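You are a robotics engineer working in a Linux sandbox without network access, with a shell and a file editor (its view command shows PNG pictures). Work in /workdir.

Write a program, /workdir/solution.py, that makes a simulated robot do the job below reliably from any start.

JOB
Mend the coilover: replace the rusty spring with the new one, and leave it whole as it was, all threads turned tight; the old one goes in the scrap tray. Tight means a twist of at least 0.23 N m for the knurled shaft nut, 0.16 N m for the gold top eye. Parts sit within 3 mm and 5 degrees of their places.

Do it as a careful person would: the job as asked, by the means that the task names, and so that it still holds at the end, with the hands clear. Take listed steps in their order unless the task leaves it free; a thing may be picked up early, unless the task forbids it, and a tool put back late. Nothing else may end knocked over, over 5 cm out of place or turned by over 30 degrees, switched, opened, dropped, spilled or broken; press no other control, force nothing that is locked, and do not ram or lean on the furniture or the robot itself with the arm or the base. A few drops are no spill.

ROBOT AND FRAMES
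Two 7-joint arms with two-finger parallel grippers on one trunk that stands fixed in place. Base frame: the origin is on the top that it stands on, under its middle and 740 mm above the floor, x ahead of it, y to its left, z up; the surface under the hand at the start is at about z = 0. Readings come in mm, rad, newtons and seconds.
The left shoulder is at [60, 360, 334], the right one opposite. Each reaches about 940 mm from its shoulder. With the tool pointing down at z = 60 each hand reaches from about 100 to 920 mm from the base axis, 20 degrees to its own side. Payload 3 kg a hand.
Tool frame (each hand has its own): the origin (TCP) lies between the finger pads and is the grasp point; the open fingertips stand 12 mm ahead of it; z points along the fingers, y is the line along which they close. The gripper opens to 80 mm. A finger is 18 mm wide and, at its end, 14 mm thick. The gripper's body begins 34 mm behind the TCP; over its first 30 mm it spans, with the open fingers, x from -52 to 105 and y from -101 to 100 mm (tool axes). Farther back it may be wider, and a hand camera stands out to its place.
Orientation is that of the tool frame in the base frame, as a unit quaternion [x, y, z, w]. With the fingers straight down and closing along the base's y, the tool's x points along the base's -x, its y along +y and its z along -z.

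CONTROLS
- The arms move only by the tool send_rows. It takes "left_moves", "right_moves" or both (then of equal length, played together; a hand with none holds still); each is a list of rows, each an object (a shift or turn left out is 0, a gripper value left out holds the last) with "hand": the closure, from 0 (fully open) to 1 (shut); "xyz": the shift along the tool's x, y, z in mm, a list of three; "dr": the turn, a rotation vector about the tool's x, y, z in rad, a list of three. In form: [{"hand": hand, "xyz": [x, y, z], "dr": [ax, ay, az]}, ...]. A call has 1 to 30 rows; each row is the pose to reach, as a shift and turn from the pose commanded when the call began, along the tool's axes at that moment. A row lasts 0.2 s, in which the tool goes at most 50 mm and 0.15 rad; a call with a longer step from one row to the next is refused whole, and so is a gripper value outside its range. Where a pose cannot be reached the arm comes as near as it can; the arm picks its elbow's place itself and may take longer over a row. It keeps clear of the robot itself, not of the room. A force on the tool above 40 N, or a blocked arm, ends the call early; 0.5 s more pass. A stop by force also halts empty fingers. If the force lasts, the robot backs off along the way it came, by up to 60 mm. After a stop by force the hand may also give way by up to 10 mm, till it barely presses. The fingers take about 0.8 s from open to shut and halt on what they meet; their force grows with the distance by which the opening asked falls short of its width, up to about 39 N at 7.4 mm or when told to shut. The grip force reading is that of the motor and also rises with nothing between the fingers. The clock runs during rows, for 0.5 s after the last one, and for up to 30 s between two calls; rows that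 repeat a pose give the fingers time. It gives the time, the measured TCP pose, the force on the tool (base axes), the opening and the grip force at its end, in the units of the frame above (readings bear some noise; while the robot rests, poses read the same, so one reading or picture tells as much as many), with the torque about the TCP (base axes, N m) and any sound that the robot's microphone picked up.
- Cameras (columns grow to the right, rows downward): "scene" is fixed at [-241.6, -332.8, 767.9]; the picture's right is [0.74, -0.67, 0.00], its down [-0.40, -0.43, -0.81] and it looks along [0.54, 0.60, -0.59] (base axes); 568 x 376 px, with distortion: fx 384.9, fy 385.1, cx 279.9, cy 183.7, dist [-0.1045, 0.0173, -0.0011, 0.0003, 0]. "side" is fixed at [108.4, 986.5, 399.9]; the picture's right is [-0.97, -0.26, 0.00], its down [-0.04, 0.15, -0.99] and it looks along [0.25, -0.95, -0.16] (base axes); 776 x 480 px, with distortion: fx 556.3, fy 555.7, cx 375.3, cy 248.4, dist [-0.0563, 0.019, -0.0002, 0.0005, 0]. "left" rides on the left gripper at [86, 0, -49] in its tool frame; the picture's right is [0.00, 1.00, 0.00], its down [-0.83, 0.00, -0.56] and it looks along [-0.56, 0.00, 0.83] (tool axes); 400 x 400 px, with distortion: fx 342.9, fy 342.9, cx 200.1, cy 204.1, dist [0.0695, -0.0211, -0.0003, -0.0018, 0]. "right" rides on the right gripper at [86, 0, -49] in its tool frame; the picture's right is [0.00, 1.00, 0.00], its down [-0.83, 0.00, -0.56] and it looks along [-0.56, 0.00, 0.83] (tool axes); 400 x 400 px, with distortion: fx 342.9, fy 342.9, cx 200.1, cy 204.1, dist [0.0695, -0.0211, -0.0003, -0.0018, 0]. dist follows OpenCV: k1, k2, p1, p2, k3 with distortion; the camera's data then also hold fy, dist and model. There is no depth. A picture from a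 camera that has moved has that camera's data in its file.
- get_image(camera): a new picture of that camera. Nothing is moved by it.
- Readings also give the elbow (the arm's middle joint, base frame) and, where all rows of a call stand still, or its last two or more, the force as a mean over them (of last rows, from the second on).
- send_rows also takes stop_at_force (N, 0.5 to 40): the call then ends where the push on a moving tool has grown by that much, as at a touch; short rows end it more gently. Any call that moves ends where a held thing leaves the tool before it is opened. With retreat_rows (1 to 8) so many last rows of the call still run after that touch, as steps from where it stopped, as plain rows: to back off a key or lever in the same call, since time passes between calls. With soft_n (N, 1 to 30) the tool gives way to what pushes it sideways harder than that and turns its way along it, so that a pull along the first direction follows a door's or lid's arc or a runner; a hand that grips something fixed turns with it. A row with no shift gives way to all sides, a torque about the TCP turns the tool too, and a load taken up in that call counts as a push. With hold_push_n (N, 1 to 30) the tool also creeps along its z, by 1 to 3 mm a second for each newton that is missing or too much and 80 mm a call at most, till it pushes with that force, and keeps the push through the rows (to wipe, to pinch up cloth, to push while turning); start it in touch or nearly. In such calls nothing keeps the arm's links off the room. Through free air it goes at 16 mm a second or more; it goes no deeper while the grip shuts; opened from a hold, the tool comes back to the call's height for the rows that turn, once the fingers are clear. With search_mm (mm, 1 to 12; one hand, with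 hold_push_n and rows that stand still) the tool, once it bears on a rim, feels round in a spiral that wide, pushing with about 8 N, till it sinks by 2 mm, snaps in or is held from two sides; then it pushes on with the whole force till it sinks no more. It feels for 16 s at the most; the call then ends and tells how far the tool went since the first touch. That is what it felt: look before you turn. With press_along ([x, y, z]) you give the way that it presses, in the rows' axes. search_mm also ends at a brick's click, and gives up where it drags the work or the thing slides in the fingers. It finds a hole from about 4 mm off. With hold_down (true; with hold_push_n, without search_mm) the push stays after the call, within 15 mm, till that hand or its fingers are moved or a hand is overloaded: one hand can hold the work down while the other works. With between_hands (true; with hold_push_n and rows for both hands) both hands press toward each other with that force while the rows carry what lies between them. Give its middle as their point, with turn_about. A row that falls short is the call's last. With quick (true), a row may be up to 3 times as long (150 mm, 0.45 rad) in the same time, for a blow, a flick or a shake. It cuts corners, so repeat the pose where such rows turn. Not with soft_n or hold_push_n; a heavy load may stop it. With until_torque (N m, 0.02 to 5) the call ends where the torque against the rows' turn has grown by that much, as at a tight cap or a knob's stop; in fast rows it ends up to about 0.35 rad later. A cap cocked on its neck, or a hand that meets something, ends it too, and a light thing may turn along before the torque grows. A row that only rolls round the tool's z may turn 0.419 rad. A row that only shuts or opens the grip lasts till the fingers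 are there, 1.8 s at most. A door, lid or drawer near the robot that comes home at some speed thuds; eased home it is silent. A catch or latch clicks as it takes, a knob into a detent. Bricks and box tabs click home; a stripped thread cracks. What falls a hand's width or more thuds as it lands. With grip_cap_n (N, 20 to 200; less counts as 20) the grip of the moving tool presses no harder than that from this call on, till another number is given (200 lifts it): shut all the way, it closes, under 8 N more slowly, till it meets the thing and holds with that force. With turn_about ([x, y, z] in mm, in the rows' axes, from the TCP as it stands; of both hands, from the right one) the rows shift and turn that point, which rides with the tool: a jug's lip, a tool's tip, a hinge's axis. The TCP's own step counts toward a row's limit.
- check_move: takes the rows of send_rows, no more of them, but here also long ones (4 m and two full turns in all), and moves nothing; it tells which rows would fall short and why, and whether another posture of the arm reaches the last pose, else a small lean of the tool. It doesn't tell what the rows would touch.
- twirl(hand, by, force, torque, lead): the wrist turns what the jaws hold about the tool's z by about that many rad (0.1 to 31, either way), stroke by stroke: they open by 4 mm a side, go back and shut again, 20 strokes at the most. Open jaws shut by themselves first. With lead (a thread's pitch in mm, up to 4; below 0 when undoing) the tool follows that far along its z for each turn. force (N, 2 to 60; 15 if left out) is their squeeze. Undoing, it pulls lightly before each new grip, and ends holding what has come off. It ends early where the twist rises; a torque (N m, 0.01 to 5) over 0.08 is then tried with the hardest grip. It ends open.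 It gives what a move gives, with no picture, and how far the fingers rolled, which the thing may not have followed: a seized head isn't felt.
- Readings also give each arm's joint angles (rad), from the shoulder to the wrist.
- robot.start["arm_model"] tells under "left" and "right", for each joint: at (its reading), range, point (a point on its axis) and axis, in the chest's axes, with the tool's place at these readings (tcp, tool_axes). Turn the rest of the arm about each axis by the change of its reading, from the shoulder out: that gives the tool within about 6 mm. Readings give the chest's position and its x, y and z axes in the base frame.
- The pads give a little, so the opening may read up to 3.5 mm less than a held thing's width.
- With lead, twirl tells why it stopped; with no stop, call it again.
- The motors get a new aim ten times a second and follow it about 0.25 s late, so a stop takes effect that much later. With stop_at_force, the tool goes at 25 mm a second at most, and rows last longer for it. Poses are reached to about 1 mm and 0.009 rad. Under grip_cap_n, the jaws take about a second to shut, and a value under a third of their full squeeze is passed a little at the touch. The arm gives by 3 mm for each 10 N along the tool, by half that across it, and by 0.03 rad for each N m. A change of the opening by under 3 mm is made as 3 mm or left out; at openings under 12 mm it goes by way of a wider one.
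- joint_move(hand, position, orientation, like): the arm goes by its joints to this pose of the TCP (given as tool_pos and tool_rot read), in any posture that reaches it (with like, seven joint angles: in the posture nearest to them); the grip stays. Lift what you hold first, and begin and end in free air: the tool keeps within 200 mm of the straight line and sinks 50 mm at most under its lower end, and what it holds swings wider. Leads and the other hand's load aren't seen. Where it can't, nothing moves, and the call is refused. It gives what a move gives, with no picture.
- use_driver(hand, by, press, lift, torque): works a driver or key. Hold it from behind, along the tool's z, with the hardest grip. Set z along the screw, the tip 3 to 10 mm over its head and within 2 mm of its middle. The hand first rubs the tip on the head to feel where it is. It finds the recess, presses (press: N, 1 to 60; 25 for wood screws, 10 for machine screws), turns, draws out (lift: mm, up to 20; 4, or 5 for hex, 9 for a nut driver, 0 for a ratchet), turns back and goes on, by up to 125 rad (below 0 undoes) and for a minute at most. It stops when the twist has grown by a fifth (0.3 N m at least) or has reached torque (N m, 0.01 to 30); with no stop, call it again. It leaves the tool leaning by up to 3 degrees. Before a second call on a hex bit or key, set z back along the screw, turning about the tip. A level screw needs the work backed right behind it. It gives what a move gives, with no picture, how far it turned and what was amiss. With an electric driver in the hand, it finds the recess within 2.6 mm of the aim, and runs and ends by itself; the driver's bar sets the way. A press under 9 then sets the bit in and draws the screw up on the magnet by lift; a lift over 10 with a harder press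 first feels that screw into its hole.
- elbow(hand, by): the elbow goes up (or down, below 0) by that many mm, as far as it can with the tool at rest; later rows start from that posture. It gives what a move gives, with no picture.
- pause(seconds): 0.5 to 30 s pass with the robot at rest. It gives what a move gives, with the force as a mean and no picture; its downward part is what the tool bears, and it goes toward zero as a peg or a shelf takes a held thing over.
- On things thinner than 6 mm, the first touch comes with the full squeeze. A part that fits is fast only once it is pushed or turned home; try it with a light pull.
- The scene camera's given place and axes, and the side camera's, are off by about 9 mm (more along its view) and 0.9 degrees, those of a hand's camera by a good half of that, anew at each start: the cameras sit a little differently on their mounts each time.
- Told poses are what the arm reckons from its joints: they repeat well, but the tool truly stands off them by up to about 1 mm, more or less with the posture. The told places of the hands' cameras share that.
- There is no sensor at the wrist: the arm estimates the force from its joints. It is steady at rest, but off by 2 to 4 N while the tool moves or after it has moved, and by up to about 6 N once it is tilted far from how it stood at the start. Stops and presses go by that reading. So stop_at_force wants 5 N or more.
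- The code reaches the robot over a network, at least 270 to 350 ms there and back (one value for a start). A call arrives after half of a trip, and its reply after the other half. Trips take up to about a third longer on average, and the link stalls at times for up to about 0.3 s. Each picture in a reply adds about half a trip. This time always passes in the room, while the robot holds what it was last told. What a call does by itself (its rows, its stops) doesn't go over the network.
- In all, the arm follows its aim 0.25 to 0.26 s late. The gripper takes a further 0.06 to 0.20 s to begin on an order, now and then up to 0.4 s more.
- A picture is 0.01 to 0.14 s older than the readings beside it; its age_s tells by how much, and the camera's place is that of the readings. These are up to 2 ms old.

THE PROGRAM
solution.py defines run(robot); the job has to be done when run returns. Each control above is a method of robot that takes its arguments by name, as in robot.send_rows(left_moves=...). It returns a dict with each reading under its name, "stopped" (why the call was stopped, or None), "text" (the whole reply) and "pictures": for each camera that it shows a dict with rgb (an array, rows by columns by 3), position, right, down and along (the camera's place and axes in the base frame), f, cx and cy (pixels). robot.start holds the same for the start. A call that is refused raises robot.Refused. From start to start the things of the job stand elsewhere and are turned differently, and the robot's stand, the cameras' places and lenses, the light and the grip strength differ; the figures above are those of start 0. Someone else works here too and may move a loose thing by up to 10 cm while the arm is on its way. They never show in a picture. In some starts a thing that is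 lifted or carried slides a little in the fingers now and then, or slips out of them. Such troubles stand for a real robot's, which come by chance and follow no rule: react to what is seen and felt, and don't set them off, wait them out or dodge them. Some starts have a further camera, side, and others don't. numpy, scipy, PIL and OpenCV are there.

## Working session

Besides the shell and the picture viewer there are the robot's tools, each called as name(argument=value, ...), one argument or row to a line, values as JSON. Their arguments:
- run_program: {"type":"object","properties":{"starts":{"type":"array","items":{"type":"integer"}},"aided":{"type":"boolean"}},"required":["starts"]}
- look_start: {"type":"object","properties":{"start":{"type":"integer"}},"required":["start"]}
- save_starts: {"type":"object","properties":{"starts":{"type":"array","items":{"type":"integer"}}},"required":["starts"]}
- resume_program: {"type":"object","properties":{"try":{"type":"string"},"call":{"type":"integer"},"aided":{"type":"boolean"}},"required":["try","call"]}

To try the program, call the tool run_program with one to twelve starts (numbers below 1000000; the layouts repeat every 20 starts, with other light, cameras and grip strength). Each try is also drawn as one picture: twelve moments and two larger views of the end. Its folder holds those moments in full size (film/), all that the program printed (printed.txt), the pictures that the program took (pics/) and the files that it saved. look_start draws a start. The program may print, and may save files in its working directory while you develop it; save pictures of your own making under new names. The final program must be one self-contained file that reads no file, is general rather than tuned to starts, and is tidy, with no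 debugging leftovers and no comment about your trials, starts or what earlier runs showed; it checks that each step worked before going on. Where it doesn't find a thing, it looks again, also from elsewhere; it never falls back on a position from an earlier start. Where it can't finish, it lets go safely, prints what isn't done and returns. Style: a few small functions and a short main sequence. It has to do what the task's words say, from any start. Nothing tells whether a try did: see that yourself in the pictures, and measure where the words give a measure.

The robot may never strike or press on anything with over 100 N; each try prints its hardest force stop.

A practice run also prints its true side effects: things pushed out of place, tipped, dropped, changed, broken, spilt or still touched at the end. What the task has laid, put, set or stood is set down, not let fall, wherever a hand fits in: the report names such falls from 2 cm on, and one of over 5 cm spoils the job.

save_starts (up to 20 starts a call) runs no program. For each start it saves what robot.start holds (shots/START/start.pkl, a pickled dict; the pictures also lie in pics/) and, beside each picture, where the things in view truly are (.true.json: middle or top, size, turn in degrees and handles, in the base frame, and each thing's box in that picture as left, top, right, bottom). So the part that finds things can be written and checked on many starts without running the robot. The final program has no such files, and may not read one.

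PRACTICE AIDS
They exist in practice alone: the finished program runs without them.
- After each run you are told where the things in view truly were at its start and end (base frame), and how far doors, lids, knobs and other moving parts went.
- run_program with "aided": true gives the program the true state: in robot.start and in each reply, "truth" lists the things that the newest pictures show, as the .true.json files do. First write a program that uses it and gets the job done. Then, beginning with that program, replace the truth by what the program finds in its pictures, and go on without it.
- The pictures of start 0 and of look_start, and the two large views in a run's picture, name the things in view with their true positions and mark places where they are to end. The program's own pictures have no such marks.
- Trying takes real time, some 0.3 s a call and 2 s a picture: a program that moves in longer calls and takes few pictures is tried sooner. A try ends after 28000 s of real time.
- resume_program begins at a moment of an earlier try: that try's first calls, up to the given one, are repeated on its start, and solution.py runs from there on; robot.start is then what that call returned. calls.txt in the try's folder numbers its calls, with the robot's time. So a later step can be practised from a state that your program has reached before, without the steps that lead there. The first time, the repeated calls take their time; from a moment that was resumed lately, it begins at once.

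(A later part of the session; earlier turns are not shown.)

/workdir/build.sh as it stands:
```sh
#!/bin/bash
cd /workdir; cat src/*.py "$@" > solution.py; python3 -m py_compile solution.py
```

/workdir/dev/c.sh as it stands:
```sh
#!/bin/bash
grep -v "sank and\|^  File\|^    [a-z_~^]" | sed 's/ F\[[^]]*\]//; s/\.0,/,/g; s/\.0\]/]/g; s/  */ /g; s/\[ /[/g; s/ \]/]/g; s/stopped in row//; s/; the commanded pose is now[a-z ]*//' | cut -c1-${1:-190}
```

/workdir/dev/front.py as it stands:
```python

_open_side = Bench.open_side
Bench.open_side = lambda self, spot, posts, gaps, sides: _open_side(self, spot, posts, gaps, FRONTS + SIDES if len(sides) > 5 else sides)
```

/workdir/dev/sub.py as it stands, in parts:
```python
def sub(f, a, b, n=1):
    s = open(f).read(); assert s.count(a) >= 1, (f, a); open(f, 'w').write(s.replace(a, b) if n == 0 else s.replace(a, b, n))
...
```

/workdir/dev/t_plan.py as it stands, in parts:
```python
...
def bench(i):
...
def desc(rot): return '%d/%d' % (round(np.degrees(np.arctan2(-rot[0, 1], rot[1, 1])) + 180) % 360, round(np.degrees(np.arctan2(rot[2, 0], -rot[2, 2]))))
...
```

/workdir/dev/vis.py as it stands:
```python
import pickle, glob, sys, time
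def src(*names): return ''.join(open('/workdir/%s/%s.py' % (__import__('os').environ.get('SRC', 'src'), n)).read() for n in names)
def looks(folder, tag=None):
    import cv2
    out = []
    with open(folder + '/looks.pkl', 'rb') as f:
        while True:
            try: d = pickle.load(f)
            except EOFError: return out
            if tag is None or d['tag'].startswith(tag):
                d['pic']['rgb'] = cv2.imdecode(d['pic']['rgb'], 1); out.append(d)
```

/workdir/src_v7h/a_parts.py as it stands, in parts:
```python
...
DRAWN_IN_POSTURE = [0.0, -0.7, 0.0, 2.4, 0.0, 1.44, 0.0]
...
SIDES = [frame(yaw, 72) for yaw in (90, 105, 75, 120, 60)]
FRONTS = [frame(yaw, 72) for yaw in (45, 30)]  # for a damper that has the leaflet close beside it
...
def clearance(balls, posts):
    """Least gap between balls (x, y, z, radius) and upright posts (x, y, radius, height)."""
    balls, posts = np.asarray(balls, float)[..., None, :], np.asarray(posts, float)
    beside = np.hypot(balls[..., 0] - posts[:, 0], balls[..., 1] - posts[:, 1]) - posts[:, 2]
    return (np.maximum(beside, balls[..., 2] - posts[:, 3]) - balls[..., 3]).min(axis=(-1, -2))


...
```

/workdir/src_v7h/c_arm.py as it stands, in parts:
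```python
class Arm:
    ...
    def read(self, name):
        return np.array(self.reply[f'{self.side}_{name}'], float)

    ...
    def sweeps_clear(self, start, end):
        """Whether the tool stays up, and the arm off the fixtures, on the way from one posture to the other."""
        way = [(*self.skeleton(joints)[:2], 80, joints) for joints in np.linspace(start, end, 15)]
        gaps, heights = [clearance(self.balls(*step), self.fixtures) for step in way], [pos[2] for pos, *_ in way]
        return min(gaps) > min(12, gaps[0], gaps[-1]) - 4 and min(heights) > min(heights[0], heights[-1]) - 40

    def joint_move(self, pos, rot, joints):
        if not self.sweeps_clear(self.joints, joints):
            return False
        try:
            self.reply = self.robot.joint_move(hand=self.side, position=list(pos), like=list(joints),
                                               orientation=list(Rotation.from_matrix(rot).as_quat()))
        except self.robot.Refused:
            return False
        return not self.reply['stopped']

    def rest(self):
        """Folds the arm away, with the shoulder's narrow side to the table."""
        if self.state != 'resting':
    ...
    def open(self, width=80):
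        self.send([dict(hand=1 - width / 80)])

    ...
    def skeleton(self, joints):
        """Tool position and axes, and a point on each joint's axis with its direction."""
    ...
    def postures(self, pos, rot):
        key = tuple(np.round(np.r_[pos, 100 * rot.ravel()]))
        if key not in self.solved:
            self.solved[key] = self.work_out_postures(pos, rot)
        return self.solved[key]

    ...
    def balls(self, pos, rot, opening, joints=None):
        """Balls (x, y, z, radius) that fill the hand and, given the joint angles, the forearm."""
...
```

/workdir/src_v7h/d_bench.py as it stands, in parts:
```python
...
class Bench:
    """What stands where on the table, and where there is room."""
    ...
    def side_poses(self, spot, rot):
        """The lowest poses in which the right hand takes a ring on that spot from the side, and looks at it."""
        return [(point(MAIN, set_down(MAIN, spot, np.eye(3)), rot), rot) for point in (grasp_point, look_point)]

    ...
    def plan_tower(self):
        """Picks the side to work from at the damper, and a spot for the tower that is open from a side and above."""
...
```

```bash
cd /workdir; cat src/b_view.py
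```

```text
class View:
    """A hand camera's picture, with the error of its mount (shift and turn, in its own axes) taken out."""

    def __init__(self, picture, error):
        self.picture, self.masks = picture, {}
        self.mount(error)
        rgb = cv2.GaussianBlur(picture['rgb'].astype(np.float32), (0, 0), 1.3) + 2
        pixels = rgb[:300].reshape(-1, 3)
        greyish = np.ptp(pixels, axis=1) < 0.3 * pixels.max(axis=1)
        self.rgb = rgb / np.median(pixels[greyish] if greyish.any() else pixels, axis=0)
        self.hsv = cv2.cvtColor(self.rgb, cv2.COLOR_RGB2HSV)
        self.hsv[..., 0] = (self.hsv[..., 0] + 60) % 360 - 60
        self.rgb[305:, :125] = self.rgb[305:, 275:] = np.nan  # the fingers

    def mount(self, error):
        axes = np.column_stack([self.picture[name] for name in ('right', 'down', 'along')])
        self.origin = self.picture['position'] + axes @ error[:3]
        self.axes = axes @ Rotation.from_rotvec(error[3:]).as_matrix()

    def local(self, points):
        return (points - self.origin) @ self.axes

    def project(self, points):
        local = self.local(points)
        x, y = (local[..., k] / np.maximum(local[..., 2], 1) for k in (0, 1))
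        k1, k2, p1, p2, _ = self.picture.get('dist', np.zeros(5))
        rr = np.minimum(x * x + y * y, 1.5)
        gain = 1 + k1 * rr + k2 * rr * rr
        x, y = x * gain + 2 * p1 * x * y + p2 * (rr + 2 * x * x), y * gain + p1 * (rr + 2 * y * y) + 2 * p2 * x * y
        focal = self.picture['f'], self.picture.get('fy', self.picture['f'])
        return np.stack([x, y], -1) * focal + (self.picture['cx'], self.picture['cy'])

    def sample(self, points, colour=None):
        """The picture, or the share of that colour, at a 2-D array of points in space; NaN where out of sight."""
        if colour and colour not in self.masks:
            self.masks[colour] = cv2.inRange(self.hsv, *COLOURS[colour]) / np.float32(255) + 0 * self.rgb[..., 0]
        return cv2.remap(self.masks[colour] if colour else self.rgb, self.project(points).astype(np.float32), None,
                         cv2.INTER_LINEAR, borderValue=(np.nan,) * 3)


# Each edge is a point, the edge's direction and the normals of the two faces that meet there.
# The points of the halo lie beside the thing and should not have its colour.
# A coiled thing has many edges that look alike: its colour has to end at its outline.
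Shape = namedtuple('Shape', 'colour edges halo coiled', defaults=[None, False])


def circle(radius, height, facing, count=32, bore=False):
    out = np.array([attitude(angle)[:, 0] for angle in np.arange(count) * 360 / count])
    face = np.tile(facing * UP, (count, 1))
    return np.stack([radius * out + height * UP, np.cross(face, -out if bore else out), face, out * (not bore)], 1)


def rectangle(length, width, height):
    sides = zip([attitude(90 * k)[:, 0] for k in range(4)], (length, width) * 2, (width, length) * 2)
    return np.array([(out * a / 2 + np.cross(UP, out) * t * b + height * UP, np.cross(UP, out), UP, 0 * UP)
                     for out, a, b in sides for t in np.linspace(-0.45, 0.45, 9)])


def turned(edges, rot, shift):
    return edges @ rot.T + np.outer([1, 0, 0, 0], shift)


def shape_of(part):
    half = part.height / 2
    if part is EYE:
        ring = np.vstack([circle(radius, 6.6 * end, end, count, bore) for end in (1, -1)
                          for radius, count, bore in ((14.3, 24, False), (7.3, 10, True))])
        ring = turned(ring, attitude(90, 90), 5.7 * UP)
        return Shape(part.colour, np.vstack([ring[ring[:, 0, 2] > -5], circle(11, -half, -1, 20)]))
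    edges = []
    for end in (1, -1):
        narrowed = (part, end) in ((COUPLER, 1), (COUPLER, -1), (SEAT, -1), (PERCH, 1))
        edges += [circle(part.radius, end * (half - STEP * narrowed), end),
                  circle(part.bore, end * half, end, 16, bore=True)]
    return Shape(part.colour, np.vstack(edges), coiled=part is MAIN)


def leaflet_shape():
    """The lower part of the leaning board, about the middle of its front edge."""
    slope = attitude(0, -63)
    edges, *wider = (turned(rectangle(200, 420 + more, 0)[9:], slope, 100 * slope[:, 0]) for more in (0, 40, 170, 240))
    beside, before = [np.r_[board[:9], board[18:]] for board in wider], [edges[9:18] - (gap, 0, 0) for gap in (4, 9)]
    return Shape('paper', edges, halo=np.vstack(beside + before)[:, 0])


def lattice(middle, spans, step):
    lines = [np.arange(-(span // step), span // step + 1) * step for span in spans]
    return middle + np.stack(np.meshgrid(*lines), -1).reshape(-1, 3)


# Things that stand on the table: their shapes, and the places and headings at which they are sought.
PLATE = Shape('green', rectangle(90, 120, 8)), lattice(TABLE, TABLE_SPAN, 8), [0]
TRAY = Shape('red', rectangle(140, 110, 28)), lattice(TABLE, TABLE_SPAN, 12), range(0, 180, 15)
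LEAFLET = leaflet_shape(), lattice((480, 200, 0), (160, 320, 0), 8), range(-24, 25, 3)
SPARE = shape_of(NEW), lattice(TABLE + NEW.height / 2 * UP, TABLE_SPAN, 7), [0]


def mean_seen(values, least):
    values = np.hstack(values)
    return np.nansum(values, axis=1) / np.maximum(np.isfinite(values).sum(axis=1), least)


def rate(views, shape, middles, rots, gap):
    """How well (0 to 1) the shape's edges show in the views, with its colour inside, at each of the poses."""
    point, along, face, wall = (shape.edges[:, k] @ np.swapaxes(rots, -1, -2) for k in range(4))
    point = point + middles[:, None]
    steps, tones, outlines = [], [], []
    for view in views:
        sight = view.origin - point
        on_face, on_wall = (np.einsum('...k,...k', sight, normal) for normal in (face, wall))
        out = np.cross(along, sight)
        out *= (np.sign(on_face - on_wall) / np.linalg.norm(out, axis=2))[..., None]
        out[np.maximum(on_face, on_wall) <= 0] = np.nan
        span = max(gap, np.linalg.norm(view.origin - middles[0]) / 200)
        step = np.tanh(2 * np.linalg.norm(view.sample(point - span * out) - view.sample(point + span * out), axis=2))
        tones.append(view.sample(point - max(span, 2) * out, shape.colour))
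        steps.append(step * (0.3 + 0.7 * tones[-1]))
        if shape.coiled:
            inside, beyond = (np.max([view.sample(point + depth * out, shape.colour) for depth in depths], axis=0)
                              for depths in ((-5, -9), (5, 9)))
            outlines.append(np.where(on_face * on_wall < 0, inside * (1 - beyond), np.nan))
    least = 0.5 * len(shape.edges)
    score = mean_seen(steps, least) * np.minimum(1, 0.15 + 1.5 * mean_seen(tones, least))
    if shape.coiled:
        score *= np.minimum(1, 1.5 * mean_seen(outlines, least))
    if shape.halo is not None:
        halo = shape.halo @ np.swapaxes(rots, -1, -2) + middles[:, None]
        score *= (1 - mean_seen([view.sample(halo, shape.colour) for view in views], 9)) ** 3
    return score


def scan(views, shape, middles, rot, gap):
    """The scores of the shape at each of the middles."""
    chunks = np.array_split(middles, len(middles) // 500 + 1)
    return np.concatenate([rate(views, shape, chunk, rot, gap) for chunk in chunks])


def best_of(views, shape, middles, rot, gap):
    scores = scan(views, shape, middles, rot, gap)
    return Fit(scores.max(), Pose(middles[scores.argmax()], rot))


def refine(views, shape, pose, shift, turn):
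    """Tries poses ever closer round the best, first by that shift and turn along and about x, y and z."""
    random, (middle, rot) = np.random.default_rng(0), pose
    for shrink in 0.8 ** np.arange(14):
        shifts, turns = random.normal(size=(2, 200, 3)) * shrink * np.array([shift, np.radians(turn)])[:, None]
        rots = Rotation.from_rotvec(turns).as_matrix() @ rot
        best = np.argsort(rate(views, shape, middle + shifts, rots, 0.6 * shrink * max(shift)))[-8:]
        middle = middle + shifts[best].mean(axis=0)
        rot = Rotation.from_rotvec(turns[best].mean(axis=0)).as_matrix() @ rot
    return Fit(rate(views, shape, middle[None], rot, 1.05)[0], Pose(middle, rot))


def fit_fixture(views, shape, middles, headings):
    """The best fit of a thing that stands on the table."""
    start = max((best_of(views, shape, middles, attitude(heading), 7) for heading in headings), key=score_of)
    return refine(views, shape, start.pose, (8, 8, 0), (0, 0, np.ptp(headings[:2]) / 2))


def wall_in(view):
    """How far ahead the dark joint between table and wall runs, or 0 if it does not show."""
    ahead, across = np.arange(540., 920, 2), view.origin[1] + np.arange(-200, 100, 5)
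    points = np.stack(np.meshgrid(ahead, across, [0]), -1)[:, :, 0]
    shade = np.median(np.nan_to_num(view.sample(points)).mean(axis=2), axis=0)
    dip = np.minimum(shade[:-30], shade[30:]) - shade[15:-15]
    return ahead[15 + dip.argmax()] * (dip.max() > 0.1)


def rests(part):
    """The attitudes in which the part can rest on a level surface."""
    if part is EYE:
        return ([attitude(heading) for heading in range(0, 180, 30)]
                + [attitude(heading, *lying) for lying in ((99, 90), (81, 0)) for heading in range(0, 360, 24)])
    ends = 2 if part in (PERCH, SEAT) else 1
    return ([attitude(0, 180 * end) for end in range(ends)]
            + [attitude(heading, 90) for heading in range(0, 180 * ends, 15 if part is MAIN else 22)])


def plausible(part, fit, bench, posts):
    """The fit, marked down if it is afloat, in or atop something, or a disc on its edge: any edge looks like that."""
    middle, rot = fit.pose
    room, foot = clearance([(*middle, 0)], posts), foot_of(part, fit.pose)
    afloat = min(room - np.hypot(part.radius, part.height / 2), foot)
    astray = part is not MAIN and (room < part.height / 4 - 4 or foot > 33) and not bench.stacked(part, fit.pose)
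    on_edge = part.height < 20 and abs(rot[2, 2]) < 0.5
    share = min(0.4 if astray or foot < -3 else 0.7 if on_edge else 1, np.interp(afloat, (2, 10), (1, 0.4)))
    return Fit(share * fit.score, fit.pose)


def may_show(view, part, middles):
    """Whether the view has the part's colour, and more than a plain surface, round each of the middles."""
    patch = middles[:, None] + lattice(0, (1, 1, 0), 0.5) * part.radius
    return (view.sample(patch, part.colour).mean(axis=1) > 0.1) & (view.sample(patch).std(axis=1).max(axis=1) > 0.05)


def resting_fits(views, part, bench, grid):
    """Fits of the part at rest on whatever is at the grid's points, the best first."""
    shape, spots, posts = shape_of(part), bench.surface(part, grid), bench.posts(part)
    spots = spots[np.any([may_show(view, part, spots + 10 * UP) for view in views], axis=0)]
    spots = np.array([spot for spot in spots if any(in_sight(view.origin, spot + 8 * UP, posts) for view in views)])
    fits = []
    for rot in rests(part) if len(spots) else []:
        middles = set_down(part, spots, rot).middle
        scores = scan(views, shape, middles, rot, 3)
        fits += [plausible(part, Fit(scores[k], Pose(middles[k], rot)), bench, posts) for k in np.argsort(scores)[-40:]]
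    return sorted(fits, key=score_of, reverse=True)


def distinct(fits, count, distance, angle=360):
    """The first so many fits that are that far from, or turned against, the ones before."""
    kept = []
    for fit in fits:
        if len(kept) < count and all(apart(fit.pose.middle, other.pose.middle) > distance
                                     or angle_between(fit.pose.rot, other.pose.rot) > angle for other in kept):
            kept.append(fit)
    return kept


def locate(views, part, guess, bench):
    """Where the part is: as guessed or, if that fits clearly better, at rest near by, askew or higher up."""
    def refined(starts, shift, turn):
        fits = [refine(views, shape, fit.pose, shift, turn) for fit in starts]
        return max((plausible(part, fit, bench, posts) for fit in fits), key=score_of)

    shape, posts = shape_of(part), bench.posts(part)
    near, above = (best_of(views, shape, lattice(guess.middle + rise * UP, (12, 12, rise), 3), guess.rot, 2)
                   for rise in (0, 27))
    span = 25 if near.score > GOOD_FIT else 75
    others = distinct(resting_fits(views, part, bench, lattice(guess.middle, (span, span, 0), 5)), 3, 20, 40)
    if part in (PERCH, SEAT):
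        others.append(best_of(views, shape, lattice(guess.middle, (12, 12, 0), 3), guess.rot * [1, -1, -1], 2))
    best = refined([near], (2.5, 2.5, 0), (0, 0, 12))
    for fit, lead in ((refined(others or [near], (2.5, 2.5, 0), (0, 0, 12)), 1.1 if guess is bench.poses[part] else 1),
                      (refined([near, above] + others, (4, 4, 5), (12, 12, 12)), 1.2)):
        best = fit if fit.score > lead * best.score else best
    middle, rot = best.pose.middle, levelled(part, best.pose.rot, 7)
    if part in TOWER and abs(rot[2, 2]) < 0.2:  # a lying ring is taken by the end that has more room
        rot = max(rot, rot * [1, -1, -1], key=lambda rot: clearance([(*(middle + 60 * rot[:, 2] + 50 * UP), 0)], posts))
    return Fit(best.score, Pose(middle, rot))
```

```bash
cd /workdir/dev; cat tv.py | head -30; cat > t_front.py <<'E'
from t_plan import *
np.set_printoptions(precision=2, suppress=True)
def path(R, a, c):
    way = [(*R.skeleton(j)[:2], 80, j) for j in np.linspace(a, c, 15)]
    gaps = np.array([clearance(R.balls(*s), R.fixtures) for s in way]); P = np.array([s[0] for s in way]); u = P[-1] - P[0]; u /= np.linalg.norm(u)
    return 'clear %d gap %d (%d %d) sink %d dev %d' % (R.sweeps_clear(a, c), gaps.min(), gaps[0], gaps[-1], min(P[0, 2], P[-1, 2]) - P[:, 2].min(), np.linalg.norm(np.cross(P - P[0], u), axis=1).max())
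for i in map(int, sys.argv[1:]):
    b, R, L = bench(i)
    o = Bench.open_side
    Bench.open_side = lambda self, spot, posts, gaps, sides: o(self, spot, posts, gaps, FRONTS + SIDES if len(sides) > 5 else sides)
    b.plan_tower(); Bench.open_side = o
    A = R.postures(*b.side_poses(b.axis, b.damper_side)[0])[0]; C = R.postures(*b.side_poses(b.tower, b.tower_side)[0])[0]; D = np.array(DRAWN_IN_POSTURE)
    print(i, b.axis[:2], desc(b.damper_side), b.tower[:2], desc(b.tower_side), A, C)
    print('   direct', path(R, A, C), '| drawn', path(R, A, D), '|', path(R, D, C))
E
OMP_NUM_THREADS=1 python3 t_front.py 0 8 7 3 10 11 16 17 59 68
```

```text
from vis import *
import json, warnings
warnings.simplefilter('ignore')
exec(src('a_parts', 'b_view', 'c_arm', 'd_bench', 'e_job'))
np.set_printoptions(precision=1, suppress=True, linewidth=220)
PARTS = {p.name: p for p in (EYE, NUT, PERCH, WASHER, SEAT, MAIN, COUPLER, RUSTY, NEW)}
def layout(i):
    T = {}
    for f in glob.glob(f'/workdir/shots/{i}/pics/*.true.json'):
        for t in json.load(open(f))['things']: T.setdefault(t['name'], t)
    return T
def draw(v, items, k=1.0, half=None):
    im = np.clip(v.picture['rgb'][..., ::-1] * (115 / np.median(v.picture['rgb'])), 0, 255).astype(np.uint8)
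    im = cv2.resize(im, None, fx=k, fy=k, interpolation=cv2.INTER_CUBIC)
    for sh, pose in items:
        e = turned(sh.edges, pose.rot, pose.middle); s = v.origin - e[:, 0]
        for q in v.project(e[np.maximum((s * e[:, 2]).sum(1), (s * e[:, 3]).sum(1)) > 0, 0]): cv2.circle(im, tuple(int(round(((c + .5) * k - .5) * 8)) for c in q), 6, (0, 255, 0), -1, cv2.LINE_AA, 3)
    if half:
        c = np.clip(v.project(items[0][1].middle) * k, half, 400 * k - half).astype(int); im = im[c[1] - half:c[1] + half, c[0] - half:c[0] + half].copy()
    return im
def sheet(ims, cols):
    while len(ims) % cols: ims.append(np.zeros_like(ims[0]))
    cv2.imwrite('/workdir/m.png', np.vstack([np.hstack(ims[k:k + cols]) for k in range(0, len(ims), cols)]))
def calib(V, ax, fixed=False):
    sh = shape_of(PERCH); axis = ax
    def misses(g):
        for v in V: v.mount(g[:6])
        off = [(np.r_[g[6:], (PERCH.level + 6)] - v.origin) @ v.axes - q for v, q in zip(V, seen)]
        return np.r_[np.ravel([d - 0.95 * q * (d @ q) / (q @ q) for d, q in zip(off, seen)]), g[:3] / 15, g[3:6] / 0.03, (g[6:] - ax[:2]) * (3 if fixed else 0)]
    for span in ((24, 24, 9), (3, 3, 3)):
0 [318. 170.] 45/72 [460  60] 120/72 [ 1.2  -0.11 -0.06  2.34 -2.31  0.46 -0.67] [ 0.68  0.15 -0.22  2.06  1.31  1.44  0.94]
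   direct clear 0 gap 83 (118 92) sink 98 dev 125 | drawn clear 1 gap 118 (118 291) sink 0 dev 177 | clear 1 gap 92 (291 92) sink 0 dev 17
8 [318. 120.] 45/72 [ 460 -260] 90/72 [ 0.9  -0.24  0.18  2.46 -2.41  0.4  -0.55] [ 0.37 -0.33 -0.57  2.55  1.08  1.4   0.91]
   direct clear 0 gap 106 (118 181) sink 89 dev 101 | drawn clear 1 gap 118 (118 291) sink 0 dev 169 | clear 1 gap 181 (291 181) sink 0 dev 22
7 [368. 220.] 45/72 [ 560 -100] 105/72 [ 1.42  0.09 -0.35  2.1  -2.34  0.38 -0.64] [ 0.5   0.15 -0.39  2.06  1.28  1.53  0.92]
   direct clear 0 gap 93 (118 110) sink 100 dev 110 | drawn clear 1 gap 118 (118 341) sink 0 dev 203 | clear 1 gap 110 (341 110) sink 0 dev 16
3 [268. 170.] 90/72 [ 420 -160] 90/72 [ 1.06 -0.17  0.1   2.41  2.23  0.51  0.72] [ 0.5  -0.48 -0.4   2.7   1.26  1.16  0.96]
   direct clear 1 gap 117 (117 171) sink 0 dev 67 | drawn clear 1 gap 117 (117 241) sink 0 dev 109 | clear 1 gap 166 (241 171) sink 0 dev 8
10 [268. 120.] 45/72 [360  20] 90/72 [ 1.05 -0.31  0.14  2.54 -2.24  0.47 -0.67] [ 0.83 -0.4  -0.11  2.66  1.77  0.79  0.9 ]
   direct clear 0 gap 80 (118 139) sink 58 dev 68 | drawn clear 1 gap 118 (118 241) sink 0 dev 157 | clear 1 gap 139 (241 139) sink 0 dev 40
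11 [368. 120.] 30/72 [200 200] 90/72 [ 1.1  -0.16 -0.03  2.41 -2.07  0.6  -0.8 ] [ 1.13 -0.15  0.19  2.36  2.48  0.41  0.57]
   direct clear 1 gap 83 (118 117) sink 31 dev 36 | drawn clear 1 gap 118 (118 308) sink 0 dev 141 | clear 1 gap 117 (308 117) sink 0 dev 147
16 [218.  70.] 105/72 [400 -20] 120/72 [ 1.   -0.5   0.04  2.75  1.83  0.79  0.92] [ 0.66 -0.1  -0.27  2.35  1.22  1.46  0.88]
   direct clear 1 gap 61 (118 61) sink 0 dev 34 | drawn clear 1 gap 118 (118 191) sink 0 dev 71 | clear 1 gap 61 (191 61) sink 0 dev 14
17 [368.  70.] 30/72 [200 160] 90/72 [ 0.9  -0.29  0.11  2.53 -2.15  0.53 -0.74] [ 1.12 -0.27  0.18  2.49  2.44  0.44  0.61]
   direct clear 1 gap 87 (118 118) sink 24 dev 26 | drawn clear 1 gap 118 (118 312) sink 0 dev 133 | clear 1 gap 118 (312 118) sink 0 dev 134
59 [318. 170.] 45/72 [500 -20] 120/72 [ 1.2  -0.11 -0.06  2.34 -2.31  0.46 -0.67] [ 0.59  0.17 -0.3   2.02  1.22  1.6   0.9 ]
   direct clear 0 gap 33 (118 79) sink 101 dev 124 | drawn clear 1 gap 105 (118 291) sink 0 dev 177 | clear 1 gap 79 (291 79) sink 0 dev 5
68 [318. 170.] 45/72 [440 -20] 120/72 [ 1.2  -0.11 -0.06  2.34 -2.31  0.46 -0.67] [ 0.63  0.01 -0.29  2.23  1.22  1.52  0.89]
   direct clear 0 gap 42 (117 61) sink 100 dev 113 | drawn clear 1 gap 98 (117 291) sink 0 dev 177 | clear 1 gap 61 (291 61) sink 0 dev 10
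```

```bash
cd /workdir; grep -c "clear True" runs/053_*/log.txt runs/044_*/log.txt | grep -v ":0"; python3 - <<'E'
exec(open('dev/sub.py').read())
sub(C, '''    def joint_move(self, pos, rot, joints):
        if not self.sweeps_clear(self.joints, joints):
            return False
''', '''    def joint_move(self, pos, rot, joints):
        """Goes by the joints, in two halves if the robot finds the sweep too wide; tells whether it got there."""
        if not self.sweeps_clear(self.joints, joints):
            return False
''')
sub(C, '''        except self.robot.Refused:
            return False
        return not self.reply['stopped']
''', '''        except self.robot.Refused:
            half = (self.joints + joints) / 2
            return (abs(joints - half).max() > 0.9 and self.joint_move(*self.skeleton(half)[:2], half)
                    and self.joint_move(pos, rot, joints))
        return not self.reply['stopped']
''')
E
./build.sh dev/log.py dev/front.py; grep -n "def joint_move" -A 16 src/c_arm.py
```

```text
100:    def joint_move(self, pos, rot, joints):
101-        """Goes by the joints, in two halves if the robot finds the sweep too wide; tells whether it got there."""
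102-        if not self.sweeps_clear(self.joints, joints):
103-            return False
104-        try:
105-            self.reply = self.robot.joint_move(hand=self.side, position=list(pos), like=list(joints),
106-                                               orientation=list(Rotation.from_matrix(rot).as_quat()))
107-        except self.robot.Refused:
108-            half = (self.joints + joints) / 2
109-            return (abs(joints - half).max() > 0.9 and self.joint_move(*self.skeleton(half)[:2], half)
110-                    and self.joint_move(pos, rot, joints))
111-        return not self.reply['stopped']
112-
113-    def rest(self):
114-        """Folds the arm away, with the shoulder's narrow side to the table."""
115-        if self.state != 'resting':
116-            self.swing(*self.skeleton(REST_POSTURE)[:2], REST_POSTURE)
```

run_program(
  starts=[460,467,468],
  aided=true,
)

```text
start 460: the program ran to its end; ended at 1686 s after 821 calls; force stops 0; side effects: none; picture: runs/059_start460/film.png
truly, at the start (base frame, mm): new spring middle [198.0, 177.0, 13.0], turned 117.0 degrees; red spring coupler middle [318.0, 170.0, 80.0], turned -90.0 degrees; yellow main spring middle [318.0, 170.0, 124.0], turned -90.0 degrees; white spring seat middle [318.0, 170.0, 166.0], turned -90.0 degrees; bronze thrust washer middle [318.0, 170.0, 176.0], turned -90.0 degrees; black top perch middle [318.0, 170.0, 186.0], turned -90.0 degrees; knurled shaft nut middle [318.0, 170.0, 197.0], turned -90.0 degrees; gold top eye middle [318.0, 170.0, 223.0], turned -90.0 degrees; rusty spring middle [318.0, 170.0, 63.0], turned -90.0 degrees; scrap top [322.0, -40.0, 4.0], turned -92.0 degrees
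truly, at the end (base frame, mm): new spring middle [319.0, 170.0, 63.0], turned -20.0 degrees; red spring coupler middle [318.0, 170.0, 80.0], turned -91.0 degrees; yellow main spring middle [318.0, 171.0, 124.0], turned -91.0 degrees; white spring seat middle [318.0, 170.0, 166.0], turned -92.0 degrees; bronze thrust washer middle [318.0, 170.0, 176.0], turned -92.0 degrees; black top perch middle [318.0, 170.0, 186.0], turned -94.0 degrees; knurled shaft nut middle [318.0, 170.0, 197.0], turned -5.0 degrees; gold top eye middle [318.0, 170.0, 223.0], turned -89.0 degrees; rusty spring middle [324.0, -38.0, 17.0], turned -60.0 degrees; scrap top [322.0, -40.0, 4.0], turned -92.0 degrees; leaflet middle [598.0, 228.0, 133.0], turned -93.0 degrees; scrap tray middle [322.0, -40.0, 14.0], turned -92.0 degrees
cpu 77 slips 0 BAD 0 FAIL 0 The coilover is mended.

start 467: the program ran to its end; ended at 1774 s after 843 calls; force stops 0; side effects: none; picture: runs/059_start467/film.png
truly, at the start (base frame, mm): new spring middle [320.0, 423.0, 13.0], turned 24.0 degrees; red spring coupler middle [368.0, 220.0, 80.0], turned -90.0 degrees; yellow main spring middle [368.0, 220.0, 124.0], turned -90.0 degrees; white spring seat middle [368.0, 220.0, 166.0], turned -90.0 degrees; bronze thrust washer middle [368.0, 220.0, 176.0], turned -90.0 degrees; black top perch middle [368.0, 220.0, 186.0], turned -90.0 degrees; knurled shaft nut middle [368.0, 220.0, 197.0], turned -90.0 degrees; gold top eye middle [368.0, 220.0, 223.0], turned -90.0 degrees; rusty spring middle [368.0, 220.0, 63.0], turned -90.0 degrees; scrap top [429.0, -76.0, 4.0], turned -118.0 degrees
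truly, at the end (base frame, mm): new spring middle [368.0, 220.0, 63.0], turned 81.0 degrees; red spring coupler middle [368.0, 220.0, 80.0], turned -91.0 degrees; yellow main spring middle [368.0, 221.0, 124.0], turned -91.0 degrees; white spring seat middle [368.0, 220.0, 166.0], turned -92.0 degrees; bronze thrust washer middle [368.0, 220.0, 176.0], turned -92.0 degrees; black top perch middle [368.0, 219.0, 186.0], turned -92.0 degrees; knurled shaft nut middle [368.0, 220.0, 197.0], turned 162.0 degrees; gold top eye middle [368.0, 220.0, 223.0], turned -91.0 degrees; rusty spring middle [432.0, -73.0, 17.0], turned -1.0 degrees; scrap top [429.0, -76.0, 4.0], turned -118.0 degrees; leaflet middle [574.0, 277.0, 133.0], turned -76.0 degrees
cpu 80 slips 0 BAD 1 FAIL 0 The coilover is mended.

start 468: the program ran to its end; ended at 2129 s after 963 calls; force stops 0; side effects: none; picture: runs/059_start468/film.png
truly, at the start (base frame, mm): new spring middle [284.0, 224.0, 13.0], turned 17.0 degrees; red spring coupler middle [318.0, 120.0, 80.0], turned -90.0 degrees; yellow main spring middle [318.0, 120.0, 124.0], turned -90.0 degrees; white spring seat middle [318.0, 120.0, 166.0], turned -90.0 degrees; bronze thrust washer middle [318.0, 120.0, 176.0], turned -90.0 degrees; black top perch middle [318.0, 120.0, 186.0], turned -90.0 degrees; knurled shaft nut middle [318.0, 120.0, 197.0], turned -90.0 degrees; gold top eye middle [318.0, 120.0, 223.0], turned -90.0 degrees; rusty spring middle [318.0, 120.0, 63.0], turned -90.0 degrees; scrap top [514.0, -128.0, 4.0], turned -92.0 degrees; leaflet middle [507.0, 319.0, 133.0], turned -98.0 degrees
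truly, at the end (base frame, mm): new spring middle [318.0, 120.0, 63.0], turned -27.0 degrees; red spring coupler middle [319.0, 120.0, 80.0], turned -91.0 degrees; yellow main spring middle [319.0, 120.0, 124.0], turned -92.0 degrees; white spring seat middle [318.0, 120.0, 166.0], turned -106.0 degrees; bronze thrust washer middle [318.0, 119.0, 176.0], turned -90.0 degrees; black top perch middle [318.0, 120.0, 186.0], turned -63.0 degrees; knurled shaft nut middle [318.0, 120.0, 197.0], turned -95.0 degrees; gold top eye middle [318.0, 120.0, 223.0], turned 90.0 degrees; rusty spring middle [517.0, -125.0, 17.0], turned -115.0 degrees; scrap top [514.0, -128.0, 4.0], turned -92.0 degrees; leaflet middle [507.0, 319.0, 133.0], turned -98.0 degrees
cpu 99 slips 2 BAD 11 FAIL 0 The coilover is mended.
```

```bash
cd /workdir; grep -n "JOINT" runs/059_*/log.txt | cut -c1-170 | head -20; grep -n -E "BAD|STOP|RAISED|: " runs/059_start468/log.txt | dev/c.sh 170 | head -50; grep BAD runs/059_start467/log.txt
```

```text
runs/059_start460/log.txt:34:      JOINT r clear False [461.9 -43.3 360. ] 120/72 from 45/72 
runs/059_start460/log.txt:37:      JOINT r clear False [277.6 128.7 360. ] 45/72 from 120/72 
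runs/059_start460/log.txt:41:      JOINT r clear False [460.8 -43.4 360. ] 120/72 from 45/72 
runs/059_start460/log.txt:44:      JOINT r clear False [277.6 128.7 360. ] 45/72 from 120/72 
runs/059_start460/log.txt:48:      JOINT r clear False [462.  -43.5 360. ] 120/72 from 45/72 
runs/059_start460/log.txt:63:      JOINT r clear False [315.2 166.4 360. ] 45/72 from 120/72 
runs/059_start460/log.txt:66:      JOINT r clear False [488.6 -89.6 360. ] 120/72 from 45/72 
runs/059_start460/log.txt:70:      JOINT r clear False [315.2 166.4 360. ] 45/72 from 120/72 
runs/059_start460/log.txt:73:      JOINT r clear False [487.4 -89.5 360. ] 120/72 from 45/72 
runs/059_start460/log.txt:77:      JOINT r clear False [315.2 166.4 360. ] 45/72 from 120/72 
runs/059_start467/log.txt:35:      JOINT r clear False [ 561.  -103.7  360. ] 105/72 from 45/72 
runs/059_start467/log.txt:38:      JOINT r clear False [328.9 179.8 360. ] 45/72 from 105/72 
runs/059_start467/log.txt:42:      JOINT r clear False [ 562.1 -105.3  360. ] 105/72 from 45/72 
runs/059_start467/log.txt:45:      JOINT r clear False [328.9 179.8 360. ] 45/72 from 105/72 
runs/059_start467/log.txt:49:      JOINT r clear False [ 562.4 -105.6  360. ] 105/72 from 45/72 
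runs/059_start467/log.txt:68:      JOINT r clear False [366.3 217.1 360. ] 45/72 from 105/71 
runs/059_start467/log.txt:72:      JOINT r clear False [ 576.2 -157.1  360. ] 105/72 from 45/72 
runs/059_start467/log.txt:76:      JOINT r clear False [366.3 217.1 360. ] 45/72 from 105/72 
runs/059_start467/log.txt:80:      JOINT r clear False [ 575.9 -156.8  360. ] 105/72 from 45/72 
runs/059_start467/log.txt:84:      JOINT r clear False [366.3 217.1 360. ] 45/72 from 105/72 
31:look main t661 r45/72 0.69 [315.5 115.6 124.] tilt 0 err [-2.5 -4.4 0.] tt 0 BAD
36:look main t700 r90/72 0.77 [461.9 -256.6 40.] tilt 0 err [-0.1 -3.6 0.] tt 0 BAD
38:look coupler t715 r45/72 0.47 [316.1 115.8 80.] tilt 0 err [-1.9 -4.2 0.] tt 0 BAD
45:look rusty t769 r45/72 0.41 [315.7 115.3 63.] tilt 0 err [-2.3 -4.7 0.] tt 0 BAD
50:look rusty t807 r90/72 0.52 [465.4 -258.1 101.] tilt 0 err [0.4 -5.1 0.] tt 0 BAD
66:look new t994 r45/72 0.55 [315.7 114.6 63.] tilt 0 err [-2.3 -4.4 0.] tt 0 BAD
68:look coupler t1008 r90/72 0.65 [464.4 -256.3 84.] tilt 0 err [0.4 -3.3 0.] tt 0 BAD
73: put RAISED it does not go down to its place t1048 r45/73 [311.5 114.1 115.3] w53.5 [([318, 120, 110], -87, 6)] dev 1 9
76:red spring coupler: it does not go down to its place
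77:look coupler t1080 r90/72 0.65 [466. -256.2 84.] tilt 0 err [-0. -3.2 0.] tt 0 BAD
83:look coupler t1141 r45/72 0.54 [315.9 116.3 80.] tilt 0 err [-2.1 -3.7 0.] tt 0 BAD
85:look main t1157 r90/72 0.77 [465.8 -256.4 40.] tilt 0 err [-0.2 -3.4 0.] tt 0 BAD
90:look main t1199 r45/72 0.69 [316.8 114.9 124.] tilt 0 err [-2.2 -5.1 0.] tt 0 BAD
99: pick RAISED the fingers did not get it squarely t1311 r270/0 [322.8 -61.6 14.2] w0.0 [([243, -73, 4], -106, 0)] dev 1 1
100:bronze thrust washer: the fingers did not get it squarely
105: STOP t1410 [243. -75.6 108.6]  3 (right hand): the held thing left the tool[]
106: put RAISED it slipped out of the fingers t1410 r270/0 [243. -75.6 108.6] w0.0 [([243, -74, 4], -103, 0)] dev 1 2
107:bronze thrust washer: it slipped out of the fingers
132: STOP t1849 [237.9 173.5 274.2]  4 (right hand): the held thing left the tool['heard: thud']
133: put RAISED it slipped out of the fingers t1849 r210/0 [237.9 173.5 274.2] w0.0 [([226, 181, 29], -159, 0)] dev 0 2
134:gold top eye: it slipped out of the fingers
look new t95 r270/-20 0.34 [330.5 502.2  25.7] tilt 90 err [ 2.5 -6.8 12.7] tt 0  BAD
```

```bash
cd /workdir/dev; OMP_NUM_THREADS=1 timeout 550 python3 t_plan.py 0 20
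```

```text
0 [318. 170.] 90 tower [480  60] 120 |  |  r255/0>210/0 |  r315/0>255/0 | carries 18 12s
1 [268.  70.] 90 tower [ 440 -160] 105 |  |  r180/20>195/20 |  r180/20>255/20 | carries 18 14s
2 [368. -30.] 90 tower [ 520 -200] 120 |  |  r270/0>210/0 |  r270/0>270/0 | carries 18 15s
3 [268. 170.] 90 tower [ 420 -160] 90 |  |  r270/0>300/0 |  l210/50>45/50 r150/0>270/0 | carries 19 15s
4 [368.  70.] 90 tower [220 100] 90 |  |  r270/0>240/0 |  r270/0>270/0 | carries 18 1s
5 [368. 120.] 90 tower [220 120] 90 |  |  r270/0>180/0 |  r270/0>270/0 | carries 18 2s
6 [318. 170.] 90 tower [180 160] 90 |  |  r270/0>225/0 |  r15/20>270/20 | carries 18 3s
7 [368. 220.] 90 tower [220 220] 90 |  |  r285/0>300/0 |  r270/-25>270/-25 | carries 18 5s
8 [318. 120.] 90 tower [ 460 -260] 90 |  |  r270/0>210/0 |  r270/20>270/20 | carries 18 12s
9 [318.  70.] 90 tower [480 -20] 90 |  |  r270/0>240/0 |  r195/0>270/0 | carries 18 5s
10 [268. 120.] 90 tower [420  40] 90 |  |  r180/30>195/30 |  r285/0>270/0 | carries 18 12s
11 [368. 120.] 90 tower [220 120] 90 |  |  r270/0>300/0 |  r180/20>270/20 | carries 18 2s
12 [318.  20.] 90 tower [480 -80] 90 |  |  r270/20>150/20 |  r270/0>270/0 | carries 18 10s
13 [368.  20.] 90 tower [ 540 -120] 120 |  |  r270/0>210/0 |  r270/20>15/20 | carries 18 11s
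14 [268.  20.] 105 tower [ 560 -360] 90 |  |  r270/0>315/0 |  r270/0>270/0 | carries 18 29s
15 [318.  70.] 90 tower [ 560 -140] 105 |  |  r270/0>300/0 |  r285/0>270/0 | carries 18 10s
16 [218.  70.] 105 tower [400 -20] 120 |  |  r0/20>240/20 |  r165/40>345/40 | carries 18 13s
17 [368.  70.] 90 tower [220 100] 90 |  |  r270/0>225/0 |  r270/20>270/20 | carries 18 1s
18 [368.  70.] 90 tower [220 100] 90 |  |  r270/0>315/0 |  r270/30>270/30 | carries 18 1s
19 [268.  70.] 90 tower [420 -20] 90 |  |  r270/30>225/30 |  r210/20>270/20 | carries 18 7s
```

```bash
cd /workdir; cp -r src src_v7i; ./build.sh; cp solution.py solution_v7i.py; grep -n -i -E "truth|open\(|pickle|debug|start [0-9]" solution.py | head; wc -l solution.py; awk 'length>120' solution.py | wc -l; python3 -m pyflakes solution.py 2>&1 | head
```

```text
587:    def open(self, width=80):
925:        arm.open(opening_for(part) - 8)
1154:            arm.open()
1196:        arm.open(opening_for(part))
1201:        arm.open(opening_for(part))
1239:        self.arm.open()
1258 solution.py
0
python3.13: No module named pyflakes
```

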